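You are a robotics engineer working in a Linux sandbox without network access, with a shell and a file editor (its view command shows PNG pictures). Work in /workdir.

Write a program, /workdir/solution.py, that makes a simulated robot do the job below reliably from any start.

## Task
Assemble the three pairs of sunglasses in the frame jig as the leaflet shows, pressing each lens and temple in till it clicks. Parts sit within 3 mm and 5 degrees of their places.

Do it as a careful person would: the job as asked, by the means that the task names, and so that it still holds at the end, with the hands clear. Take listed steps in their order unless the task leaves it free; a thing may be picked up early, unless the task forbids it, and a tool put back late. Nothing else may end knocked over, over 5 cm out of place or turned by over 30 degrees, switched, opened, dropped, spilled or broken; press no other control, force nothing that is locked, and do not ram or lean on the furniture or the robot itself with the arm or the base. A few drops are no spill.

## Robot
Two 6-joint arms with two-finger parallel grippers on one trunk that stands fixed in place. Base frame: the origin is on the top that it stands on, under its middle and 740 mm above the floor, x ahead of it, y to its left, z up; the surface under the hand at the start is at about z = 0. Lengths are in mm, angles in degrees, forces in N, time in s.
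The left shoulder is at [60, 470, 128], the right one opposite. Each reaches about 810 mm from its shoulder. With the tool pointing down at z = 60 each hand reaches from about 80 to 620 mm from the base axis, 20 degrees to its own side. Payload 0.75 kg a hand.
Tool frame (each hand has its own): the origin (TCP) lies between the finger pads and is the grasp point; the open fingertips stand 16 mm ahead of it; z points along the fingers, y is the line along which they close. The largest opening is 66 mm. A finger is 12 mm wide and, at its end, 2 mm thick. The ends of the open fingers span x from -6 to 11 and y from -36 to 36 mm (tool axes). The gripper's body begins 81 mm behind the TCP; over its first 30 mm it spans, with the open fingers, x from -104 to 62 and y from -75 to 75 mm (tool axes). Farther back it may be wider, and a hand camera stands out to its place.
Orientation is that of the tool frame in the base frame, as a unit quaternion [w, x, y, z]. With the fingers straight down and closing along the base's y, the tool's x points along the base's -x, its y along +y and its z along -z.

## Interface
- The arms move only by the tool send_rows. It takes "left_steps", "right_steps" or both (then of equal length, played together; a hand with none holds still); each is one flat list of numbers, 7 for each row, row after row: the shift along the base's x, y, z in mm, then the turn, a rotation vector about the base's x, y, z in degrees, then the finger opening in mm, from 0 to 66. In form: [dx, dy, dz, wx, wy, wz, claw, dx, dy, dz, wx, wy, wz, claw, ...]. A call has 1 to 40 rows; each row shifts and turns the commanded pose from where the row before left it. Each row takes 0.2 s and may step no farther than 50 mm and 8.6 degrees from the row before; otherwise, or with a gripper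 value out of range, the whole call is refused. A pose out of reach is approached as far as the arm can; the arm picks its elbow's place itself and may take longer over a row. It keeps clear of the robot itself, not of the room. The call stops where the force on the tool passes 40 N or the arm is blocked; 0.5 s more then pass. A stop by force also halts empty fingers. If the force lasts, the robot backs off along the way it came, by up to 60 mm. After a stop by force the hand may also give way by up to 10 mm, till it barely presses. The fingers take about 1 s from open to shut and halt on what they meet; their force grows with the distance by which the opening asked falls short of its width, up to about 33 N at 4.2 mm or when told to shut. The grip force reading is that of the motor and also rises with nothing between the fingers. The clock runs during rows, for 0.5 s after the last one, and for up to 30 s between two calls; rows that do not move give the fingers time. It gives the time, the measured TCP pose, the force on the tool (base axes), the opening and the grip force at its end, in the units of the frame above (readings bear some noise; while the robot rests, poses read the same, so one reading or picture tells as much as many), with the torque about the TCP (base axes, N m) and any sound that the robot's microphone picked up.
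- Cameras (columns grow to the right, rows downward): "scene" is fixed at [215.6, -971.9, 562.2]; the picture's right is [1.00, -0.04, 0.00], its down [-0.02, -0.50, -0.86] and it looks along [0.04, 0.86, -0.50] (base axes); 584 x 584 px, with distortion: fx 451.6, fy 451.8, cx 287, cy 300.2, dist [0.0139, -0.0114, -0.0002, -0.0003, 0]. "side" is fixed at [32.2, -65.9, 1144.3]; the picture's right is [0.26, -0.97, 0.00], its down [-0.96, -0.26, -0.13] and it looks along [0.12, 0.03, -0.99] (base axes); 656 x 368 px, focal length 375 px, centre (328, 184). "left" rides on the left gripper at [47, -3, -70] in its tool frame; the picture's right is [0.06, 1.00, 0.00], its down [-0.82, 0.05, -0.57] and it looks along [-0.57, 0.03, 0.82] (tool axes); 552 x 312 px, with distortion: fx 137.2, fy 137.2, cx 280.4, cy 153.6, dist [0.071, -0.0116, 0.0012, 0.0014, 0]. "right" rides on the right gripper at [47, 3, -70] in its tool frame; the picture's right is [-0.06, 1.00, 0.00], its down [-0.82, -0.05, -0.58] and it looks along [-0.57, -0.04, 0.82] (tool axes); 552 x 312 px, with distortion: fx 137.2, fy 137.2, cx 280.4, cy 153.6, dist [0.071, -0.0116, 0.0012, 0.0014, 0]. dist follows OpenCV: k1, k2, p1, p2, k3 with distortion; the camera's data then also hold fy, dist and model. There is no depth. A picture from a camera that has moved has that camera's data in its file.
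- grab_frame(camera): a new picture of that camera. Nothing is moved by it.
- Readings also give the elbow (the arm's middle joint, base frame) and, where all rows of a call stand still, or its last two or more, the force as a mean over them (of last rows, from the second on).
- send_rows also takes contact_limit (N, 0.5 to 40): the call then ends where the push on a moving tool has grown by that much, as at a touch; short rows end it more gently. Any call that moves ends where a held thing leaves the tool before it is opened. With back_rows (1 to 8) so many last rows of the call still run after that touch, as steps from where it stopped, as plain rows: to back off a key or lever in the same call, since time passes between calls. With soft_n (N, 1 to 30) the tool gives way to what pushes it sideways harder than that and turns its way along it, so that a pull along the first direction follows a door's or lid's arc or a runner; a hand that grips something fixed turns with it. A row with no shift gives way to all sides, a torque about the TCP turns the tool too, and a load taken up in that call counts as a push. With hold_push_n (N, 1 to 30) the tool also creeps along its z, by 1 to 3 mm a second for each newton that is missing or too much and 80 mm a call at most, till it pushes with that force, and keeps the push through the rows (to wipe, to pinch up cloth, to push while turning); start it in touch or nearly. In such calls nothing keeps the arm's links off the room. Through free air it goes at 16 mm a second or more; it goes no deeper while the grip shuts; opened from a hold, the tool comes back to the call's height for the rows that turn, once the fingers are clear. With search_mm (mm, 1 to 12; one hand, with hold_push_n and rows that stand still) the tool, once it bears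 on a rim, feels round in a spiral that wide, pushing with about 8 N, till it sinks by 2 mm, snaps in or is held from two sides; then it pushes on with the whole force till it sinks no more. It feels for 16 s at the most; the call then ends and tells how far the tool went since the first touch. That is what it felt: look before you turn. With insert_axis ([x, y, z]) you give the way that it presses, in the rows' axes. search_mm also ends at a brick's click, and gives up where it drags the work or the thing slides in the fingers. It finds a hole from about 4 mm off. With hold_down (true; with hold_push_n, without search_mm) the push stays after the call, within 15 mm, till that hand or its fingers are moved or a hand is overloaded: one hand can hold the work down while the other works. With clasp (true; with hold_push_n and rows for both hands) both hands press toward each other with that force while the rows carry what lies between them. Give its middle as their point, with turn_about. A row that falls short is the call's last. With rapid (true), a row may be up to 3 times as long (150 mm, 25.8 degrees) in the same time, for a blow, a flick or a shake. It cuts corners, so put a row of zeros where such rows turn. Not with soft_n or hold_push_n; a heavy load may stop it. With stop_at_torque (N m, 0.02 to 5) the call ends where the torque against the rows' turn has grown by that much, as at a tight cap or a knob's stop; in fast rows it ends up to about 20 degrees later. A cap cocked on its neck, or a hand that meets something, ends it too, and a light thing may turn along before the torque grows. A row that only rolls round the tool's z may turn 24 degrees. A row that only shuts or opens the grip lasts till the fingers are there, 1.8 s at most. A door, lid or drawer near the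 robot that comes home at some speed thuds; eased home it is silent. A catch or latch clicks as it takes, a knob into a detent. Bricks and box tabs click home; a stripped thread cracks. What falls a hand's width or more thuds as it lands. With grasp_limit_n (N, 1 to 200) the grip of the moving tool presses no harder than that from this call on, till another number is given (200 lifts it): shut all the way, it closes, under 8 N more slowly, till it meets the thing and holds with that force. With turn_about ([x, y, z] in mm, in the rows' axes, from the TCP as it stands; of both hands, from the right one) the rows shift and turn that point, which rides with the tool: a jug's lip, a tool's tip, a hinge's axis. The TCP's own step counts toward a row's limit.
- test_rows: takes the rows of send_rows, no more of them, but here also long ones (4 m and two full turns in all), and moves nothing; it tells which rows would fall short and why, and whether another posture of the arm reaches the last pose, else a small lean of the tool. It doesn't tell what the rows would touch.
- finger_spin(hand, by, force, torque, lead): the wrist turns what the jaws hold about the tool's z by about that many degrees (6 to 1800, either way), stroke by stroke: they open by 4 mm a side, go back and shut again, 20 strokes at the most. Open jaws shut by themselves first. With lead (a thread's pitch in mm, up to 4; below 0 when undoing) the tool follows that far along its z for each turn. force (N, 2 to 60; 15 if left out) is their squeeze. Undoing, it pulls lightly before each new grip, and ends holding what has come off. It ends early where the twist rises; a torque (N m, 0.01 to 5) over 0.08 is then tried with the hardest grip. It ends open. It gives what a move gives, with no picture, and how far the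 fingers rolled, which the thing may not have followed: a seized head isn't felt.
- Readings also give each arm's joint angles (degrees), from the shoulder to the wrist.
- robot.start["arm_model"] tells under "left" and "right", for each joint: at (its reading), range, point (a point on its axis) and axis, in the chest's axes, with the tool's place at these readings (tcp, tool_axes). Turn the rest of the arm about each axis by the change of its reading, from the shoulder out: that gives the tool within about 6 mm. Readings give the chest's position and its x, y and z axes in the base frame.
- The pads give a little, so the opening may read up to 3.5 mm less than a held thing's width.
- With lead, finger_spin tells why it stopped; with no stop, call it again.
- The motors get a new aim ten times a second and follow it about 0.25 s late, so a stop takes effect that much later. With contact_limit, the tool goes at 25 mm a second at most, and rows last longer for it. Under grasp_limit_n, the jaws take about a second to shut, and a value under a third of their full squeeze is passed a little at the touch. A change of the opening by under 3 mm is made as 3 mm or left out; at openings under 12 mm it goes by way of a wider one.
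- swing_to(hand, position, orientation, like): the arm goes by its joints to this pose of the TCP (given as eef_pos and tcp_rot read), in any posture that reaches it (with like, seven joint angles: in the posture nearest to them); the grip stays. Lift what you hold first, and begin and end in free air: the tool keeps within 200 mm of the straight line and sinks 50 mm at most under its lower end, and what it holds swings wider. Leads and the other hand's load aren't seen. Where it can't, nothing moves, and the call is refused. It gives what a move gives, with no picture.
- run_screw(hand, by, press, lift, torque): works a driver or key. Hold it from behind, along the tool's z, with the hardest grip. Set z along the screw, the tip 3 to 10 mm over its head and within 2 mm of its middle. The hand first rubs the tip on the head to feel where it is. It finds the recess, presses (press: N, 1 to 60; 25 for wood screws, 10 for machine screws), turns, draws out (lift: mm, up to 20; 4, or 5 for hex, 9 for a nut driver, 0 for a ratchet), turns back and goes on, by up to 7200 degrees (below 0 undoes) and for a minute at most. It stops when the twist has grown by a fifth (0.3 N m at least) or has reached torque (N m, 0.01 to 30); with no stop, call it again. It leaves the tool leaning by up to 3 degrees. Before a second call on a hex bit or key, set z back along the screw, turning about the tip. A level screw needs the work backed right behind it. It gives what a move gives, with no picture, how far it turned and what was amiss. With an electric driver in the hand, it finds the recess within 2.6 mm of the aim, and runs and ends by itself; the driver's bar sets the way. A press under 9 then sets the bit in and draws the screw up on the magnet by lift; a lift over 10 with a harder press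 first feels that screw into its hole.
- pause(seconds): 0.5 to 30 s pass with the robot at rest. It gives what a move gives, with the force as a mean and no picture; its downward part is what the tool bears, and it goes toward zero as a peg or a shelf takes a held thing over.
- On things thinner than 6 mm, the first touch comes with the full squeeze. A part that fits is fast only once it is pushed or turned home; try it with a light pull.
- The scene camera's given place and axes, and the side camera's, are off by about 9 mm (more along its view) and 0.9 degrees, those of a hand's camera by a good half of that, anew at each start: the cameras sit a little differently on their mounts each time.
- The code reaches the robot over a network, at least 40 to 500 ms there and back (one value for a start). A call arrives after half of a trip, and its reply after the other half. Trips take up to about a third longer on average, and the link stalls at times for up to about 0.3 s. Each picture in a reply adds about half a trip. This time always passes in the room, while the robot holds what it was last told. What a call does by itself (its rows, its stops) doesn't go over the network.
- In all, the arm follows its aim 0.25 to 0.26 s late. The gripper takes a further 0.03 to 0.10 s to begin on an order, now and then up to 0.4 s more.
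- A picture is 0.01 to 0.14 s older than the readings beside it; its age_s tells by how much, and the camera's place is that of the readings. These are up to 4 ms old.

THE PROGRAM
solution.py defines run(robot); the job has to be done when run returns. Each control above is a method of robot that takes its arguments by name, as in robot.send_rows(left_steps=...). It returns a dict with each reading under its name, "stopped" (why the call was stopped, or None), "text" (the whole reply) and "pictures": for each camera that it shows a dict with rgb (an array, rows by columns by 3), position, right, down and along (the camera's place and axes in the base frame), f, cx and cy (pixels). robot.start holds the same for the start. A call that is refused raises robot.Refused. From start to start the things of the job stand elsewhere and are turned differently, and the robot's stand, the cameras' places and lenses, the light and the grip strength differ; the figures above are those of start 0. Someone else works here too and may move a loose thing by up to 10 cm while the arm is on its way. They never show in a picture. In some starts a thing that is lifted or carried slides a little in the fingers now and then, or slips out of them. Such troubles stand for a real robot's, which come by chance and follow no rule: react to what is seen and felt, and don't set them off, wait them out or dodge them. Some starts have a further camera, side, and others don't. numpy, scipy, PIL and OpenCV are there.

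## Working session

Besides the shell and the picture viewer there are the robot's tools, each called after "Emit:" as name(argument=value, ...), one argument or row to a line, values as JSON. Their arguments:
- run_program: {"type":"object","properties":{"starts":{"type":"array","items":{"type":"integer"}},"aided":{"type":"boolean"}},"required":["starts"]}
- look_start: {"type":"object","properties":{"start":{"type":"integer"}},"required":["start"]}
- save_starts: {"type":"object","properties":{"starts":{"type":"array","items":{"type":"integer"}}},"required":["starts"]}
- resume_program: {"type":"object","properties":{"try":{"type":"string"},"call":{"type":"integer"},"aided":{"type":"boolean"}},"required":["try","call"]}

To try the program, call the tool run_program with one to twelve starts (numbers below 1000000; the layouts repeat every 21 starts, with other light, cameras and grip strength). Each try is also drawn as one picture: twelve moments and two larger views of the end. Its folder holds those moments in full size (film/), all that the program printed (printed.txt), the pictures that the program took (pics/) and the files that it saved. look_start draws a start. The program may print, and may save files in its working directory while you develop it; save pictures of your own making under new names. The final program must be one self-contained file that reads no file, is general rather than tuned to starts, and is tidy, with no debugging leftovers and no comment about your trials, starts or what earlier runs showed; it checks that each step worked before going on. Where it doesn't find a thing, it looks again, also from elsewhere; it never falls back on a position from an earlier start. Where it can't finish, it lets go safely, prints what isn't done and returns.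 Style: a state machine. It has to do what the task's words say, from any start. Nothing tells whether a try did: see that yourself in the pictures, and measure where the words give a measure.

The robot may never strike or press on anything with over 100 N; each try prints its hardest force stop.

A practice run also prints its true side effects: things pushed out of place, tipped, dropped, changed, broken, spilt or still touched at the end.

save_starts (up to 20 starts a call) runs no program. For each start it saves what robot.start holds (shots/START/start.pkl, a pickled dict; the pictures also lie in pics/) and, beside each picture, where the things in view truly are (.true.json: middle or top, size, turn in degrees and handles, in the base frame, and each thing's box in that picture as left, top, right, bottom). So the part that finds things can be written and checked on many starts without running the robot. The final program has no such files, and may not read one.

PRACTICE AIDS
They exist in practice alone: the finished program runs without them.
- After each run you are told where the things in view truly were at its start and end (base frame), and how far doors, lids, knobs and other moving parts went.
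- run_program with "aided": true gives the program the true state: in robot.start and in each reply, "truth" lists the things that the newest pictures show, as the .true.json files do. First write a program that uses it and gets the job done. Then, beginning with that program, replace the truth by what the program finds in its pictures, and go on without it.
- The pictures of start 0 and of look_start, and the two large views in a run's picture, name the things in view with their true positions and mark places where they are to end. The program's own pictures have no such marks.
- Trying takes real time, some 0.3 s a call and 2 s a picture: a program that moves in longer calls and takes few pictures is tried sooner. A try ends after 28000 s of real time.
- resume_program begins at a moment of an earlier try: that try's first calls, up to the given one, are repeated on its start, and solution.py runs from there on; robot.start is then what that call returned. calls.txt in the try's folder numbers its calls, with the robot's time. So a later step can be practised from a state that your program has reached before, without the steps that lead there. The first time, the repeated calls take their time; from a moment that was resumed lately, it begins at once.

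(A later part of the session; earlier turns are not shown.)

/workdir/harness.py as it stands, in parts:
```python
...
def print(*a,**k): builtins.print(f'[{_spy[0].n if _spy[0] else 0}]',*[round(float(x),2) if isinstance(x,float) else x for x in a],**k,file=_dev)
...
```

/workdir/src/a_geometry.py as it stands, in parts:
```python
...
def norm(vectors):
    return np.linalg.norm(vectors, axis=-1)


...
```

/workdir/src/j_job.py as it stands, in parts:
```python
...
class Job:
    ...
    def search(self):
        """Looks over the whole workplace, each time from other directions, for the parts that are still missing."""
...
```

View /workdir/v/a.png

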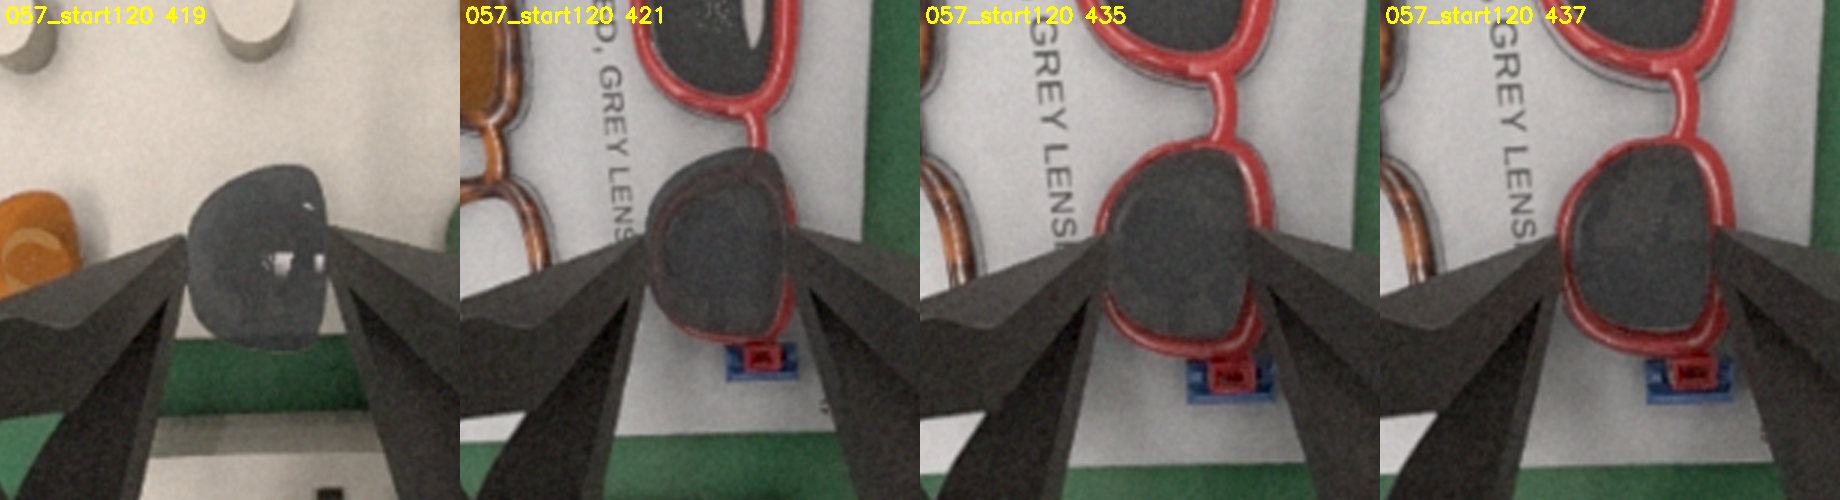

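```bash
cd /workdir && python t90.py '047_*' '052_*' '053_*' | cut -c1-150 | awk 'NR>7' | python -c "
import sys,re
for l in sys.stdin:
    m=re.search(r'err \[(.*?)\].*off \[(.*?)\] (\d+)',l)
    if m:
        e=list(map(float,m.group(1).split()))
        if abs(e[1])>2.2 or abs(e[0])>2.2 or int(m.group(3))>2: print(l.rstrip())
"; cat > t93.py <<'E'
from lib import *
import sys,re
# slides of any held part: truth pose relative to the tool between consecutive looks while held
for d in sorted(g for a in sys.argv[1:] for g in glob.glob('runs/'+a)):
    run=d.split('/')[1]; prev=None
    for l in open(d+'/dev.txt'):
        if '   for ' in l: kind=l.split(':')[1].split()[-0:][0:6]; what=' '.join(l.split(':')[1].split('[')[0].split()); k=0
        if '   in hand' in l:
            f=l.split(); V=np.array(re.findall(r'\[([-\d. ]+)\]',l)[-1].split(),float); k+=1
            if k>1 and float(f[4])>float(f[5])+0.1 and (norm(V[:3])>2 or norm(V[3:])>3): print(run[:3],run[9:],f[3],what,'look',k,f[4:8],V.round(1))
        if '   plug' in l and 'plug' in l.split()[1]:
            V=np.array(re.findall(r'\[([-\d. ]+)\]',l)[1].split(),float)
            if norm(V[:3])>3: print(run[:3],run[9:],l.split()[0],what,'plug',V.round(1))
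E
python t93.py '047_*' '052_*' '053_*' '056_start11*' '057_*' | cut -c1-150
```

```text
047 66 471 black left 0.21 err [ 1.2 -0.2 -3.6] laid [-0.1  0.2  3.4] off [1.6 5.4 0. ] 11 | 0 2.0  [0.81 0.43 0.33
052 84 566 black right 0.0 err [-0.6  1.2 -3.5] laid [-0.2 -0.6  5.1] off [-0.4 -1.4  0. ] 7 | 5 -1.0  [-1.07 -0.7  -0.21
052 86 311 brown left 0.41 err [-0.1  0.6 -0.9] laid [0.2 0.4 1.9] off [-0.4 -5.6  0. ] 8 | 1 3.0  [-0.1  -0.03  0.47
052 88 445 red right 0.41 err [-0.4  2.3 -0.3] laid [0.2 0.3 1.7] off [ 0.6  0.6 -1. ] 0 | 1 -2.0  [-0.03 -0.25  0.31
052 91 507 black left 0.21 err [-0.3  1.9 -4.3] laid [-0.1  0.5  4. ] off [-1.4 -0.6  1. ] 6 | 4 -1.0  [-0.2   0.11 -0.37
052 95 323 red left 0.56 err [-0.1  2.4 -1.4] laid [0.2 0.6 1.5] off [ 0.6  0.4 -1. ] 0 | 1 3.0  [0.16 0.14 1.56
053 104 349 black left 0.21 err [-0.8  2.4 -4.1] laid [0.4 0.5 5.2] off [-1.4  0.4 -1. ] 0 | 4 0.0  [-0.43 -0.24 -1.37
053 87 350 brown left 0.41 err [-0.3  1.  -1.6] laid [-0.5  0.4  1.7] off [-0.4  4.4  0. ] 9 | 1 2.0  [0.51 0.47 0.49
053 95 360 red left 0.56 err [-0.7  2.2 -1.9] laid [-0.2  0.6  3. ] off [-0.4  3.4  0. ] 10 | 1 4.0  [-0.94 -0.35 -0.03
053 95 794 brown right 0.0 err [-0.9 -0.3 -1.8] laid [-0.2 -0.4  5.9] off [-1.4  0.6  1. ] 6 | 1 0.0  [ 0.31  0.23 -2.99
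053 95 996 red left 0.0 err [-0.8  0.2 -1. ] laid [-0.2  0.6  0.5] off [-2.4  0.4  1. ] 6 | 1 2.0  [-0.05  1.84 -0.2
047 66 447 assemble black lens 1 look 2 ['0.78', '0.3', '30', '34.7'] [ 1.6  0.3 -1.5 -1.  -7.4  0.9]
047 66 730 assemble black lens -1 look 3 ['0.78', '0.25', '45', '34.7'] [-2.6 -0.3 -0.8 -0.2  1.5  1.4]
047 66 946 turn over brown temple -1 look 3 ['0.99', '0.59', '88', '5.1'] [-1.1  3.   7.3  0.9 -5.9  1.3]
047 69 [676] assemble brown temple 1 plug [-1.4  6.5 -0.7  5.4  1.3 -0.3]
047 73 613 turn over brown temple 1 look 3 ['0.99', '0.46', '92', '5.3'] [-0.8  6.4  6.5 -2.6 -4.6  4. ]
047 73 670 turn over red temple -1 look 3 ['1.0', '0.74', '93', '5.1'] [ 0.7  3.4 -2.   0.6  0.1  1.4]
047 73 [741] assemble brown temple 1 plug [ 0.2  2.9 -1.   1.2 -0.2  2.4]
047 73 [961] assemble black temple -1 plug [ 0.1  3.  -0.5  1.   0.1  3.5]
047 75 [596] assemble red temple 1 plug [-0.6  1.4 -3.6  0.9  0.8  0.8]
047 75 [866] assemble brown temple -1 plug [-0.2  0.5 -3.5  0.3  0.4 -1.6]
047 75 [899] assemble black temple -1 plug [-0.1  2.4  1.8 -0.8  0.2 -1.3]
047 80 177 assemble red front -1 look 2 ['0.95', '0.8', '218', '4.8'] [ 0.5  2.  -3.9 -1.8  6.1  3.4]
047 81 508 assemble black lens -1 look 2 ['0.99', '0.23', '14', '34.7'] [-3.  -0.4 -0.3 -0.7  2.   0. ]
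047 81 [958] assemble black temple -1 plug [-0.3  2.7 -1.5  1.1  0.8  8. ]
047 82 [619] assemble red temple 1 plug [-0.2  5.4 -0.6  2.5  0.5  0.6]
047 82 [710] assemble brown temple 1 plug [-0.3  3.5 -1.   1.6  0.6  1.8]
052 84 [938] assemble brown temple -1 plug [-0.1  3.6 -1.5  2.4  0.3 -0.6]
052 86 354 assemble brown lens 1 look 3 ['0.97', '0.42', '31', '35.0'] [ 3.9 -0.6 -1.9 -0.5 11.6 -2.5]
052 86 973 assemble brown temple -1 look 5 ['0.98', '0.82', '67', '6.3'] [-2.4  0.4  2.   0.3 -5.   0.8]
052 86 1000 assemble brown temple -1 look 6 ['0.98', '0.69', '78', '6.6'] [-3.7  0.1  0.2  1.  -5.6  0.7]
052 86 1029 assemble brown temple -1 look 7 ['1.0', '0.62', '83', '6.6'] [-4.7  0.4 -0.4  0.4 -7.7  0.8]
052 86 1095 assemble brown temple -1 look 10 ['0.98', '0.44', '69', '6.6'] [ -4.8   1.1  -1.7   0.6 -12.2   1.4]
052 86 1101 assemble brown temple -1 look 11 ['0.99', '0.85', '94', '6.6'] [-6.5 -1.1  2.7 -0.2 -4.1 -1. ]
052 86 1218 turn over black temple -1 look 3 ['1.0', '0.45', '94', '5.2'] [-2.1  5.1  4.2 -3.5 -2.8  2.9]
052 91 953 set aside brown temple -1 look 2 ['1.0', '0.45', '80', '4.1'] [-0.3 -7.5 -7.  -0.8  3.4 -4.9]
052 91 1316 assemble brown temple -1 look 7 ['1.0', '0.8', '68', '6.5'] [-2.9 -0.2  2.4  1.  -6.2  0. ]
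052 91 1463 assemble brown temple -1 look 3 ['1.0', '0.62', '69', '6.5'] [-5.   0.7  1.5  0.9 -8.2  1.4]
052 91 1503 assemble brown temple -1 look 4 ['1.0', '0.81', '74', '6.7'] [-2.6  0.2  0.1  0.5 -4.   0.3]
052 91 1547 assemble brown temple -1 look 6 ['0.99', '0.65', '75', '6.7'] [-4.   0.8  1.   0.5 -8.6  0.7]
052 91 1622 assemble brown temple -1 look 9 ['0.99', '0.67', '75', '6.8'] [-3.2  0.3  0.   0.4 -8.7 -0.2]
052 92 838 turn over black temple -1 look 3 ['0.94', '0.8', '91', '5.0'] [-3.   1.4  6.4 -2.7 -4.4  0.8]
052 93 384 assemble black lens 1 look 2 ['0.79', '0.69', '31', '34.6'] [-1.2  0.3  0.4 -0.7 -2.7 -1.6]
052 93 485 assemble brown lens -1 look 2 ['0.98', '0.0', '23', '34.8'] [ 3.9 -0.2  1.3  0.1 -1.4  0. ]
052 93 [664] assemble brown temple 1 plug [-0.5  0.5 -3.6 -0.1  0.8  1.4]
052 93 852 turn over brown temple -1 look 3 ['0.94', '0.79', '88', '4.9'] [ 0.6  1.1  7.7  0.1 -4.7  0.3]
052 95 [587] assemble red temple 1 plug [ 0.1  3.2 -1.3  2.2  0.   0.5]
052 95 797 assemble black temple 1 look 2 ['0.21', '0.07', '94', '4.7'] [-0.9  5.5  4.8 -3.1 -3.8  7.3]
052 95 953 turn over brown temple -1 look 3 ['0.91', '0.38', '88', '4.9'] [-2.6  4.   4.   2.1 -5.2  2.6]
052 95 [1028] assemble black temple -1 plug [-0.2  2.9 -1.2  1.5  0.4 -3.1]
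052 98 584 assemble brown temple 1 look 2 ['0.88', '0.51', '79', '6.2'] [-4.2 -1.  -5.4  1.  13.1 -0.9]
052 98 [799] assemble red temple -1 plug [-0.1  2.  -3.   1.2  0.2 -2.6]
052 98 [898] assemble brown temple -1 plug [ 0.   2.9 -1.3  1.6  0.2 -2. ]
052 98 [1008] assemble black temple -1 plug [ 0.2  3.8 -1.2  1.6  0.1 -0.2]
053 104 847 set aside red temple -1 look 2 ['0.91', '0.57', '99', '2.5'] [ -4.6  -5.2 -18.3  -0.6   8.1  -3.4]
053 84 [878] assemble red temple 1 plug [ 0.3  3.2 -1.4  2.2 -0.1 -0.8]
053 87 756 turn over brown temple -1 look 3 ['0.95', '0.37', '89', '5.1'] [-2.1  8.8  9.9 -1.6 -6.6  5.4]
053 89 338 assemble brown lens 1 look 2 ['0.92', '0.33', '28', '34.7'] [ 2.8  0.1 -0.1 -0.1 -0.8  0.6]
053 89 [625] assemble red temple 1 plug [-0.3  3.5 -0.6  1.4  0.4 -0.2]
053 89 [1082] assemble black temple -1 plug [-0.1  4.  -0.9  1.1  0.3 -1.8]
053 91 742 set aside brown temple -1 look 2 ['1.0', '0.48', '77', '4.1'] [ 0.4 -7.1 -5.8 -1.1  2.2 -4.7]
053 92 496 turn over brown temple -1 look 3 ['0.94', '0.39', '91', '5.0'] [-5.   4.8  7.6  1.3 -6.   3.5]
053 95 413 assemble red lens 1 look 3 ['0.47', '0.08', '29', '7.7'] [-2.4  0.1 -3.2  1.5 10.5 -2.7]
053 95 [1042] assemble red temple 1 plug [-0.   2.9 -1.2  1.   0.3  0.8]
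053 95 1430 turn over brown temple -1 look 3 ['0.92', '0.42', '93', '5.0'] [-3.8  4.5  2.6  1.5 -3.5  2.7]
053 97 571 set aside red temple -1 look 2 ['0.77', '0.52', '98', '2.6'] [-0.3  3.5  2.6 -1.1 -3.9  4.3]
053 97 [657] assemble red temple 1 plug [ 0.2  1.9 -5.2  4.5 -0.5  1.1]
053 97 821 set aside brown temple 1 look 2 ['0.72', '0.4', '20', '6.7'] [-2.9  0.2 -1.6  1.2  0.8  0.5]
053 97 843 set aside black temple 1 look 2 ['0.95', '0.84', '21', '7.0'] [ 0.8 -0.1  2.1  0.3 -2.2 -1.2]
057 122 174 assemble red front -1 look 2 ['0.87', '0.6', '169', '5.0'] [-0.3  6.  -3.8 -0.6  1.7  8.7]
```

```bash
cd /workdir && ls && cat hook.py && wc -l src/* && cat src/j_job.py
```

```text
G.pkl
__pycache__
al_005_start20.pkl
al_005_start5.pkl
ba.py
cal.pkl
dev.py
dry.py
e10.py
e11.py
e12.py
e13.py
e14.py
e15.py
e16.py
e17.py
e18.py
e19.py
e20.py
e21.py
e22.py
ed.py
fing.pkl
fing1.py
fing2.py
fing3.py
fing4.py
fing80.pkl
fingx.pkl
front.pkl
geo.py
harness.py
hook.py
hook_inj.py
hook_rub.py
hook_temples.py
inj.py
jig3.py
jigmap.pkl
jigmap.py
jigmap2.py
kin1.py
lens.pkl
lib.py
m_front.py
m_lens.py
m_temple.py
m_temple2.py
mk.py
p1.py
p10.py
p2.py
p3.py
p4.py
p5.py
p6.py
p7.py
p8.py
p9.py
p_common.py
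p_exp.py
p_ins.py
p_plain.py
p_run.py
pics
plug.py
rng.sh
runs
sb.sh
shots
solution.py
src
src_v10
src_v11
src_v12
src_v13
src_v5
src_v6
src_v7
src_v8
src_v9
start0
t1.py
t10.py
t11.py
t12.py
t13.py
t14.py
t15.py
t16.py
t17.py
t18.py
t19.py
t2.py
t20.py
t21.py
t22.py
t23.py
t24.py
t25.py
t26.py
t27.py
t28.py
t29.py
t3.py
t30.py
t31.py
t32.py
t33.py
t34.py
t35.py
t36.py
t37.py
t38.py
t39.py
t4.py
t40.py
t41.py
t42.py
t43.py
t44.py
t45.py
t46.py
t47.py
t48.py
t49.py
t5.py
t50.py
t51.py
t52.py
t53.py
t54.py
t55.py
t56.py
t57.py
t6.py
t60.py
t61.py
t62.py
t63.py
t64.py
t65.py
t66.py
t67.py
t68.py
t69.py
t7.py
t70.py
t71.py
t72.py
t73.py
t74.py
t75.py
t76.py
t77.py
t78.py
t79.py
t8.py
t80.py
t81.py
t82.py
t83.py
t84.py
t85.py
t86.py
t87.py
t88.py
t89.py
t9.py
t90.py
t91.py
t92.py
t93.py
temple.pkl
temple2.pkl
util.py
v
views.pkl
globals()['INJ']=False
globals()['MOST_SETBACKS']=20
for p in job.room.parts: p.jammed=False
def _inj(job=job):
    k=int(os.getcwd().split('start')[-1]); rnd=np.random.default_rng(k); plain=globals()['register']; done=set()
    OFF=[(0,4,0),(0,-4.5,0),(3.5,0,0),(-3,3,5),(2,-5,-8),(0,6,8)]
    order=rnd.permutation(6)
    def register(room,shot,front):
        step=plain(room,shot,front)
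        if job.place[0]=='lens' and job.place not in done and INJ:
            x,y,a=OFF[order[len(done)]]; done.add(job.place); g=job.goal(job.place)[0]
            print('INJECT offset',x,y*job.place[2],a)
            return step@g@shift(x,y*job.place[2])@rz(a)@inverse(g)
        return step
    globals()['register']=register
    op=Job.open_places
    Job.open_places=lambda self:[p for p in op(self) if p[0]!='temple']
_inj()
   140 src/a_geometry.py
   151 src/b_models.py
   298 src/c_vision.py
   308 src/d_arm.py
    91 src/e_calibration.py
   186 src/f_room.py
   234 src/g_finding.py
   103 src/h_handling.py
   227 src/i_planning.py
   516 src/j_job.py
  2254 total
# ---------------------------------------------------------------- the job, as a state machine

PLACES = ([("front", colour, 0) for colour in STATIONS]
          + [(kind, colour, side) for kind in ("lens", "temple") for side in (1, -1) for colour in STATIONS])
FRAME_REDNESS = {"red": 1.7, "brown": 0.98, "black": 0.57}
REDNESS = {"front": FRAME_REDNESS, "temple": FRAME_REDNESS, "lens": {"red": 0.52, "brown": 1.15, "black": 0.1}}
SQUEEZE = {"front": 200, "lens": 12, "temple": 200}
MOST_TRIES, MOST_SETBACKS = 18, 45
PLUG_AIMS = [(-0.1, -0.4), (-0.1, -0.4), (-0.3, -0.8), (0.2, -0.7), (-0.5, -0.4), (0, 0), (-0.4, -1.1), (0.4, -0.2)]


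def name(place):
    kind, colour, side = place
    return f"the {colour} pair's {['', 'left ', 'right '][side]}{kind}"


def station(colour):
    return shift(STATIONS[colour], 0, JIG_TOP)


def identify(parts, places):
    """Gives the places of one kind to the parts whose colour and hand suit them best."""
    gains = np.zeros((len(parts), len(places)))
    for (row, part), (column, (kind, colour, side)) in itertools.product(enumerate(parts), enumerate(places)):
        misfit = abs(part.redness - REDNESS[kind][colour]) / (0.4 if kind == "lens" else 0.3 * REDNESS[kind][colour])
        gains[row, column] = (misfit < 1) * (3 - 2 * misfit + side * part.leftness + part.quality)
    owners = {}
    for row, column in zip(*linear_sum_assignment(gains.clip(0), maximize=True)):
        part, (_, colour, side) = parts[row], places[column]
        if gains[row, column] > 0:
            owners[places[column]], part.colour = part, colour
            if side == -part.side:
                part.pose = twin(part).pose
                part.set_side(side)
    return owners


class Job:
    """Each state is a method that does one step, checks it, and returns the next state."""

    def __init__(self, robot):
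        self.robot, self.room = robot, Room([Arm(robot, "left"), Arm(robot, "right")])
        self.filled, self.tries = {}, dict.fromkeys(PLACES, 0)
        self.uncalibrated, self.searches, self.setbacks = list(self.room.arms), 0, []
        self.place = self.part = self.move = None

    def run(self, state):
        while state != self.finish:
            print(state.__name__.upper(), 't', self.robot.t, 'cpu', time.process_time())  # dev
            try:
                state = state()
            except Exception as trouble:
                print('SETBACK', trouble, traceback.format_exc().split('\n')[-6:-4] if isinstance(trouble, Setback) else traceback.format_exc())  # dev
                self.setbacks.append(trouble)
                state = self.recover if len(self.setbacks) < MOST_SETBACKS + 5 else self.finish
        self.finish()

    # ------------------------------------------------------------ getting to know the workplace

    def prepare(self):
        """Raises both hands and calibrates each arm on the jig."""
        room = self.room
        for arm in room.arms:
            arm.anchor()
            if arm.pose[2, 3] < 200:
                arm.travel([arm.reach(raised(arm.pose, 200 - arm.pose[2, 3]))])
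        while self.uncalibrated:
            arm = self.uncalibrated[0]
            room.park(arm.other)
            calibrate(room, arm)
            self.uncalibrated.pop(0)
            if self.uncalibrated:
                arm.other.mount = arm.mount
        return self.search

    def search(self):
        """Looks over the whole workplace, each time from other directions, for the parts that are still missing."""
        room, shots = self.room, []
        self.searches += 1
        for arm in room.arms[::-1]:
            room.park(arm.other)
            shots += survey(room, arm, (70, 0, 35, -35)[self.searches % 4])
        print('survey', [shot.n for shot in shots])  # dev
        room.fixtures.update(find_fixtures(shots))
        shots = screened(shots, room.fixtures)
        if not room.parts and "tray" in room.fixtures:
            room.parts = [Part("lens", room.fixtures["tray"][0] @ shift(x, y, POST_TOP), int(np.sign(y))) for x, y, _ in POSTS]
            for lens in room.parts:
                lens.leftness = lens.side
        if self.place is not None and self.place[0] == "lens":
            self.gather(Part("lens", None, self.place[2], self.place[1]), 1, shots)
        for kind, count in (("front", 3), ("temple", 6), ("temple", 6)):
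            self.gather(Part(kind), count - sum(part.kind == kind and part.colour != "none" for part in room.parts), shots)
        return self.choose

    def gather(self, shape, count, shots):
        """Takes note of so many more parts of a shape, as far as the pictures show them."""
        room = self.room
        if count > 0:
            shots = without_flanks(shots, room.fixtures) if shape.kind == "temple" else shots
            found = spot(shape, without(shots, room.hiding(shape) if shape.kind == "lens" else room.parts), room.relief())
            print('   spotted', shape.kind, [(round(part.quality, 2), *part.middle.round().tolist()) for part in found[:count + 1]])  # dev
            room.parts += [part for part in found if part.quality > LIKELY[shape.kind] and overlap(part, room.parts) < 0.8][:count]

    def inspect(self):
        """Looks at a part from close by and from several sides; looks around if it is not where it was."""
        room, part = self.room, self.part
        part.looks += 1
        astray = part.kind == "lens" and abs(part.leftness) < 0.5
        arms = room.arms[::1 if part.middle[1] > (20 if part.kind == "front" else 120) else -1]
        shots = close_ups(room, arms, part.points, *{"front": (130, 3), "lens": (125, 2 + 2 * astray), "temple": (115, 4)}[part.kind])
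        others, floor, before = room.hiding(part), room.relief(), part.middle
        shots, part.quality = without(screened(shots, room.fixtures), others), 0
        if part.kind == "temple":
            shots = without_flanks(shots, room.fixtures)
        if shots:
            examine(part, shots, floor)
            print('   inspect', part, [shot.n for shot in shots], part.quality, part.middle, 'moved', norm(part.middle - before))  # dev
            if part.quality < (CERTAIN if part.kind == "temple" else SURE[part.kind]):
                area = [np.clip([middle - 170, middle + 170], *limits) for middle, limits in zip(part.middle, WORKPLACE)]
                lost = part.quality < SURE[part.kind]
                part.prefer([found for found in spot(part, shots, floor, area, 4)
                             if overlap(found, others) < 0.8 and (lost or overlap(found, [part]) > 0.3)])
            if part.quality < CERTAIN and (astray or part.kind == "temple"):
                part.prefer([examine(variant, shots, floor) for variant in variants(part)])
        if part.quality > (SURE if part.looks < 2 else LIKELY)[part.kind] and norm(part.middle - before) < 25:
            part.known, part.redness = True, redness(part, shots)
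            if astray or part.kind == "temple":
                part.leftness += leftness(part, shots)
            print('   known', part.redness, part.leftness, part.face)  # dev
        elif part.quality < LIKELY[part.kind] - 0.08 or part.looks > 3:
            room.parts.remove(part)
        return self.choose

    # ------------------------------------------------------------ deciding

    def goal(self, place):
        """Where a part is brought before it is pressed home, and the front that takes it."""
        kind, colour, side = place
        if kind == "front":
            return station(colour), None
        front = self.filled["front", colour, 0]
        return front.pose @ (shift(0, side * EYE_CENTRE, RIM_TOP) if kind == "lens" else shift(*SOCKET_MOUTH * [1, side, 1])), front

    def open_places(self):
        """The places of the leaflet's current step that are still to be filled."""
        places = [place for place in PLACES if place not in self.filled and self.tries[place] < MOST_TRIES
                  and (place[0] == "front" or ("front", place[1], 0) in self.filled)]
        return [place for place in places if place[0] == places[0][0]]

    def choose(self):
        """Picks the next thing to do."""
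        snapshot(self.robot, self)  # dev
        room = self.room
        self.place, self.move = None, None
        for arm in room.arms:
            arm.clicked = False
        if len(self.setbacks) >= MOST_SETBACKS:
            return self.finish
        for place in [place for place, part in self.filled.items() if not part.known]:
            self.filled.pop(place).done = False
        unknown = [part for part in room.loose if not part.known]
        if unknown:
            self.part = max(unknown, key=lambda part: (part.kind == "front", part.kind == "lens", part.quality))
            return self.inspect
        places = self.open_places()
        if not places:
            return self.finish
        kind = places[0][0]
        parts = [part for part in room.loose if part.kind == kind]
        for part in parts:
            part.colour = "none"
        owners = identify(parts, [place for place in PLACES if place[0] == kind and place not in self.filled])
        for place, part in owners.items():
            if kind == "front" and place in places and is_seated(part.pose, station(place[1])):
                return self.fill(place, part)
        if kind == "front":
            places.sort(key=lambda place: len(lying_over(carry(station(place[1]), front_spine()),
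                                                         [part for part in room.loose if part is not owners.get(place)], 13, -FAR)))
        elif kind == "temple":
            places = ([place for place in places if place in owners and owners[place].upside_down]
                      + [place for place in places if place[2] == places[0][2]])
        self.place = min(places, key=lambda place: self.tries[place] // 4)
        if self.place not in owners:
            self.tries[self.place] += 2
            return self.search
        self.part = owners[self.place]
        return self.plan

    def plan(self):
        """Finds a grip for the chosen part; if there is none, or others are in the way, something is set aside first."""
        room, part = self.room, self.part
        goal, front = self.goal(self.place)
        in_eye = (part.kind == "lens" and not (part.upside_down or part.jammed)
                  and norm(difference(part.pose, goal) * [1, 1, 0, 0, 0, 0.4]) < 7)
        if in_eye:
            part.pose = raised(goal, -1)
        move = best_move(room, part, "turn over") if part.upside_down else best_move(room, part, "assemble", goal, front)
        move = move or best_move(room, part, "set aside")
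        self.tries[self.place] += 1
        if move is None:
            part.known = False
            raise Setback(f"{name(self.place)} cannot be gripped")
        if in_eye:
            self.move = move
            return self.press
        self.move = first_move(room, move)
        print('   for', name(self.place), ':', self.move.purpose, self.move.part, self.move.part.middle, self.move.arm.side, 'cost', self.move.cost, 'open', self.move.grip.opening, self.move.grip.held[:3, 3], self.move.grip.held[:3, 2], [str(b) for b in self.move.blockers])  # dev
        return self.pick

    def fill(self, place, part):
        self.filled[place], part.done, part.known = part, True, True
        print('DONE', name(place))  # dev
        return self.choose

    # ------------------------------------------------------------ taking and laying down

    def pick(self):
        """Looks at the part once more from right above, takes it, and lifts it."""
        room, move = self.room, self.move
        part, arm, grip = move.part, move.arm, move.grip
        room.park(arm.other)
        arm.claw = grip.opening
        room.go(arm, backed(part.pose @ grip.taking, 28))
        shots = without(screened([arm.look()], room.fixtures), room.hiding(part))
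        found = fit_part(part, shots, part.pose, information(1.5, 1.5, 1, 1, 1, 1))
        print('   hover', shots[0].n, found.score, found.count, difference(found.pose, part.pose))  # dev
        if found.score < 0.5 and part.looks < 3:
            part.known = False
            raise Setback(f"a {part.kind} is no longer where it was")
        part.pose, part.known, part.looks = found.pose, False, 0
        tool = part.pose @ grip.taking
        tips, play = carry(tool, finger_skin(grip.opening)), (grip.opening - grip.width) / 6.5
        if (tips[:, 2] - room.relief()(tips)).min() < 2.5:
            arm.descend(backed(tool, 9), PADS, play)
            arm.glide(tool, 4, np.array([0, 0, -2.5]))
        else:
            arm.lower(tool, PADS, 9, play, 4)
        print('   down', carry(arm.pose, PADS) - carry(tool, PADS), (tips[:, 2] - room.relief()(tips)).min())  # dev
        arm.shut(SQUEEZE[part.kind])
        print('   shut', arm.opening)  # dev
        edgewise = part.kind == "temple" and EMPTY < arm.opening < TEMPLE_THICKNESS
        if not edgewise and abs(arm.opening - grip.width) > (3.5 if part.kind == "lens" else 2.3):
            arm.relax()
            self.let_go(arm, max(grip.opening, arm.opening + 8))
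            raise Setback(f"the fingers did not get hold of a {part.kind}")
        held = by_faces(grip.held) if edgewise else grip.held
        arm.load, arm.grip = part, held @ shift(*(inverse(tool) @ arm.pose)[:3, 3] * [1, 0, 1])
        for pose in way_up(room, arm):
            arm.glide(pose, 8)
        self.check_load(arm, False)
        if edgewise or (part.kind == "temple" and part.quality < 0.6):
            return self.set_down
        if move.purpose == "assemble":
            return {"front": self.seat, "lens": self.lay_in, "temple": self.plug_in}[part.kind]
        if move.purpose == "turn over":
            return self.hand_over if part.kind == "temple" else self.tip_over
        return self.set_down

    def check_load(self, arm, settled=True):
        if arm.opening < EMPTY:
            raise Setback(f"a {arm.load.kind} has slipped from the fingers")
        return measure_load(self.room, arm, settled)

    @staticmethod
    def let_go(arm, opening, retreat=None):
        """Opens the fingers where they are and draws them away, upwards unless a shift of the tool is given."""
        if arm.load is not None:
            arm.load.pose, arm.load = arm.pose @ inverse(arm.grip), None
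        arm.set_claw(opening, 4)
        arm.glide(backed(arm.pose, 28) if retreat is None else arm.pose @ retreat, 8)

    def set_down(self):
        """Lays the held part on a bare place of the mat."""
        room = self.room
        arm = next(arm for arm in room.arms if arm.load is not None)
        part, pose = arm.load, free_place(room, arm, resting(arm.load, arm.grip))
        print('   place', pose[:3, 3], heading(pose[:3, 2]))  # dev
        room.go(arm, raised(pose @ arm.grip, 30))
        self.check_load(arm)
        arm.glide(raised(pose @ arm.grip, 8))
        arm.glide(pose @ arm.grip, 4, np.array([0, 0, -1.5]))
        arm.relax()
        self.let_go(arm, arm.opening + 10)
        part.pose = pose
        return self.choose

    def tip_over(self):
        """Turns a lens over by tilting it beyond upright close over the mat and letting it go."""
        room, arm = self.room, self.move.arm
        lens, pose = arm.load, free_place(room, arm, arm.grip @ ry(TIPPED) @ inverse(arm.grip))
        room.go(arm, raised(pose @ arm.grip, 30))
        arm.glide(pose @ arm.grip)
        self.let_go(arm, arm.opening + 16)
        lens.pose, lens.leftness = fallen(lens, pose, room.relief()), 0.03 * lens.side
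        return self.choose

    def hand_over(self):
        """Turns a temple over by passing it, upright, to the other hand."""
        room, giver = self.room, self.move.arm
        temple, taker = giver.load, giver.other
        pose, grip = meeting(room, giver)
        print('   meeting', pose[:3, 3], heading(pose[:3, 0]))  # dev
        room.go(giver, pose @ giver.grip)
        self.check_load(giver)
        tool, taker.claw = temple.pose @ grip, 36
        room.go(taker, tool @ shift(z=-50))
        taker.look()  # dev
        taker.glide(tool)
        taker.look()  # dev
        taker.shut(SQUEEZE["temple"])
        print('   taken', taker.opening, difference(taker.pose, tool))  # dev
        if not EMPTY < taker.opening < 9:
            self.let_go(taker, 36, shift(z=-50))
            raise Setback("the other hand did not get hold of the temple")
        taker.load, taker.grip = temple, inverse(temple.pose) @ taker.pose
        self.let_go(giver, 26, shift(z=-45))
        room.park(giver)
        return self.set_down

    # ------------------------------------------------------------ assembling

    def seat(self):
        """Lowers a front into its station; whether it sits there is seen when it is inspected next."""
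        room, arm = self.room, self.move.arm
        front, goal = arm.load, station(arm.load.colour)
        room.go(arm, raised(goal @ arm.grip, 30))
        shot, = without([self.check_load(arm)], room.parts, 2)
        jig = fit(lambda at, reach: JIG.observe(shot, at, reach), np.eye(4), information(1.5, 1.5, 1.5, 0.3, 0.3, 0.3), (2, 1, 0.7))
        print('   jig', jig.score, jig.count, difference(jig.pose, np.eye(4)))  # dev
        tool, middle = jig.pose @ goal @ arm.grip, inverse(arm.grip)[:3, 3]
        arm.lower(raised(tool, 8), middle, 6, 1.2)
        arm.glide(tool, 3, np.array([0, 0, -4.0]))
        print('   seat', difference(arm.pose @ inverse(arm.grip), jig.pose @ goal))  # dev
        arm.relax()
        self.let_go(arm, arm.opening + 10)
        front.pose = goal
        return self.choose

    def lay_in(self):
        """Lowers a lens over its eye till the fingertips are just clear of the rim, and lets it go."""
        room, arm = self.room, self.move.arm
        lens, (goal, front) = arm.load, self.goal(self.place)
        room.go(arm, raised(goal @ arm.grip, 30))
        goal = register(room, self.check_load(arm), front) @ goal
        tool, middle = goal @ arm.grip, inverse(arm.grip)[:3, 3]
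        tool = raised(tool, goal[2, 3] - carry(tool, finger_skin(arm.opening))[:, 2].min() + 2.2)
        arm.lower(tool, middle, 8, 0.8)
        print('   laid', difference(arm.pose @ inverse(arm.grip), goal), carry(arm.pose, finger_skin(arm.opening))[:, 2].min() - goal[2, 3])  # dev
        arm.relax()
        arm.look()  # dev
        arm.set_claw(arm.opening + 3.3, 4)
        arm.look()  # dev
        self.let_go(arm, arm.opening + 5)
        lens.pose, lens.known, lens.jammed = raised(goal, -1), True, False
        return self.press

    def press(self):
        """Presses the middle of a lens with the shut fingers till it clicks."""
        room, arm, lens = self.room, self.move.arm, self.move.part
        held, middle = lens.pose @ self.move.grip.held, carry(lens.pose, (-1, 0, LENS_THICKNESS))
        tool = pinch(middle, heading(-held[:3, 0]), -np.degrees(np.arcsin(held[2, 0])), True)
        if norm(difference(arm.pose, tool)[:3]) > 50:
            room.park(arm.other)
            room.go(arm, raised(tool, 30))
        arm.look()  # dev
        arm.set_claw(0, 5)
        for most in (24, 32):
            arm.descend(raised(tool, 6), PADS, 2.5)
            arm.glide(raised(tool, -2), 3, np.zeros(3))
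            for force in arm.pressing(4, most):
                print('   F', force, carry(arm.pose, PADS) - carry(tool, PADS), arm.reply[arm.side + '_force'], arm.clicked)  # dev
                if not arm.clicked and carry(arm.pose, PADS)[2] < carry(tool, PADS)[2] - 4.5:
                    lens.known, lens.leftness = False, 0.0
                    raise Setback("a lens has missed its eye")
            if arm.clicked:
                return self.withdraw
            arm.relax()
            arm.glide(raised(arm.pose, 30), 8)
            arm.look()  # dev
        if arm.clicked:
            return self.withdraw
        lens.known, lens.leftness, lens.jammed = False, 0.0, True
        raise Setback("a lens does not click")

    def plug_in(self):
        """Steers a temple's plug into its socket under both cameras' eyes and pushes it till it clicks."""
        room, arm = self.room, self.move.arm
        temple, (socket, front) = arm.load, self.goal(self.place)
        room.go(arm, raised(socket @ arm.grip, 30))
        self.check_load(arm)
        arm.other.claw = OPEN
        mouth, watch = socket, watch_point(room, arm.other, socket)
        if watch is not None:
            room.go(arm.other, watch)
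        for aside in PLUG_AIMS:
            tip = inverse(arm.grip)[:3, 3]
            arm.descend(raised(mouth @ arm.grip, 12), tip)
            arm.sink(tip, mouth[:3, 3] + [0, 0, 7])
            mouth = measure_plug(room, arm, front, watch is not None) @ socket
            print('   leftness', temple.leftness)  # dev
            if watch is not None and temple.leftness * temple.side < 0:
                raise Setback("the temple belongs to the other side")
            if self.find_socket(arm, mouth, mouth[:3, 3] + [*aside, 0]) and self.push_home(arm, mouth):
                return self.withdraw
            arm.glide(raised(arm.pose, 9), 3)
            arm.glide(raised(mouth @ arm.grip, 28))
            self.check_load(arm)
        raise Setback("the temple did not click")

    @staticmethod
    def find_socket(arm, mouth, aim):
        """Brings the plug to an aim in the socket's mouth and starts it in; tells whether it got there."""
        tip, miss = inverse(arm.grip)[:3, 3], difference(mouth, arm.load.pose)
        print('   over', miss)  # dev
        if norm(miss[:2]) > 2.5 or norm(miss[3:5]) > 2.5 or abs(miss[5]) > 4:
            return False
        miss = arm.sink(tip, aim + [0, 0, 1.2])
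        print('   mouth', miss)  # dev
        if norm(miss[:2]) > 0.8:
            return False
        for _ in range(3):
            miss = aim - carry(arm.pose, tip)
            if miss[2] < 2:
                arm.inch(tip, np.r_[miss[:2] * (miss[2] < -0.3), -1.5], (1, 1, 0.6), False)
                print('   in', carry(arm.pose, tip) - mouth[:3, 3])  # dev
        return True

    @staticmethod
    def push_home(arm, mouth):
        """Pushes lightly till the plug has sunk in, and only then hard; tells whether it clicked."""
        def is_in():
            return 2 < mouth[2, 3] - (arm.pose @ inverse(arm.grip))[2, 3] < PLUG_LENGTH + 2.5

        for _ in range(3):
            for force in arm.pressing(3):
                print('   F', force, difference(arm.pose @ inverse(arm.grip), mouth), arm.reply[arm.side + '_force'], arm.opening, arm.clicked)  # dev
                if force >= 6 and not is_in():
                    break
            if arm.clicked:
                break
            arm.relax()
            if not is_in():
                break
        return arm.clicked

    def withdraw(self):
        """Takes the hand off a lens or a temple that has clicked."""
        arm, part, (goal, front) = self.move.arm, self.move.part, self.goal(self.place)
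        arm.relax()
        if part.kind == "temple":
            self.let_go(arm, 20, shift(z=-40))
            part.pose = raised(goal, -PLUG_LENGTH)
        else:
            arm.glide(raised(arm.pose, 30), 8)
            part.pose = raised(goal, LENS_SEAT - RIM_TOP)
            front.model = Model(front.model.pieces + [carry(inverse(front.pose) @ part.pose, part.model.pieces[0])])
        return self.fill(self.place, part)

    # ------------------------------------------------------------ setbacks and the end

    def recover(self):
        """Gets clear, notes what has been dropped, and lays down what is still held."""
        if self.uncalibrated:
            return self.prepare
        if self.move is not None and self.move.arm.clicked and self.move.purpose == "assemble" and self.move.part.kind != "front":
            return self.withdraw
        room = self.room
        for arm in room.arms:
            arm.set_claw(arm.claw)
            if arm.load is not None and arm.opening < EMPTY:
                part, arm.load = arm.load, None
                part.pose, part.leftness = fallen(part, arm.pose @ inverse(arm.grip), room.relief()), np.clip(part.leftness, -0.04, 0.04)
            if room.gauge(arm)(arm.body(arm.q)).min() < 10:
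                arm.glide(raised(arm.pose, 20), 8)
        holders = [arm for arm in room.arms if arm.load is not None]
        if holders:
            room.park(holders[0].other)
            return self.set_down
        return self.choose if self.searches else self.search

    def finish(self):
        """Lets go of what could not be laid down, takes the hands away, and tells what is not done."""
        for arm in self.room.arms:
            try:
                if arm.load is not None:
                    below = self.room.gauge(arm)(arm.body(arm.q)).min()
                    while below > 3:
                        arm.glide(raised(arm.pose, -below))
                        below = self.room.gauge(arm)(arm.body(arm.q)).min()
                    self.let_go(arm, arm.opening + 10)
                self.room.park(arm)
            except Exception as trouble:
                print(f"The {arm.side} hand could not be taken away: {trouble}.")
        missing = [name(place) for place in PLACES if place not in self.filled]
        print("Not done: " + ", ".join(missing) + "." if missing else "All three pairs are assembled.")
        if self.setbacks:
            print("Setbacks on the way: " + "; ".join(map(str, self.setbacks)) + ".")


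def is_seated(pose, goal):
    miss = difference(pose, goal)
    print('   seated?', miss) if norm(miss[:2]) < 10 else None  # dev
    return norm(miss[:2]) < 2.5 and miss[2] < 1.8 and norm(miss[3:]) < 2.5


def fallen(part, pose, floor):
    """A guess at where a part lies that has fallen from a pose."""
    middle = carry(pose, part.spine).mean(0)
    rest = rz(heading(pose[:3, 2])) @ lying(part.side, WORKING_FACE) if part.kind == "temple" else rz(heading(pose[:3, 0]))
    return shift(*middle[:2], floor(middle)) @ rest


def run(robot):
    job = Job(robot)
    job.run(job.prepare)
```

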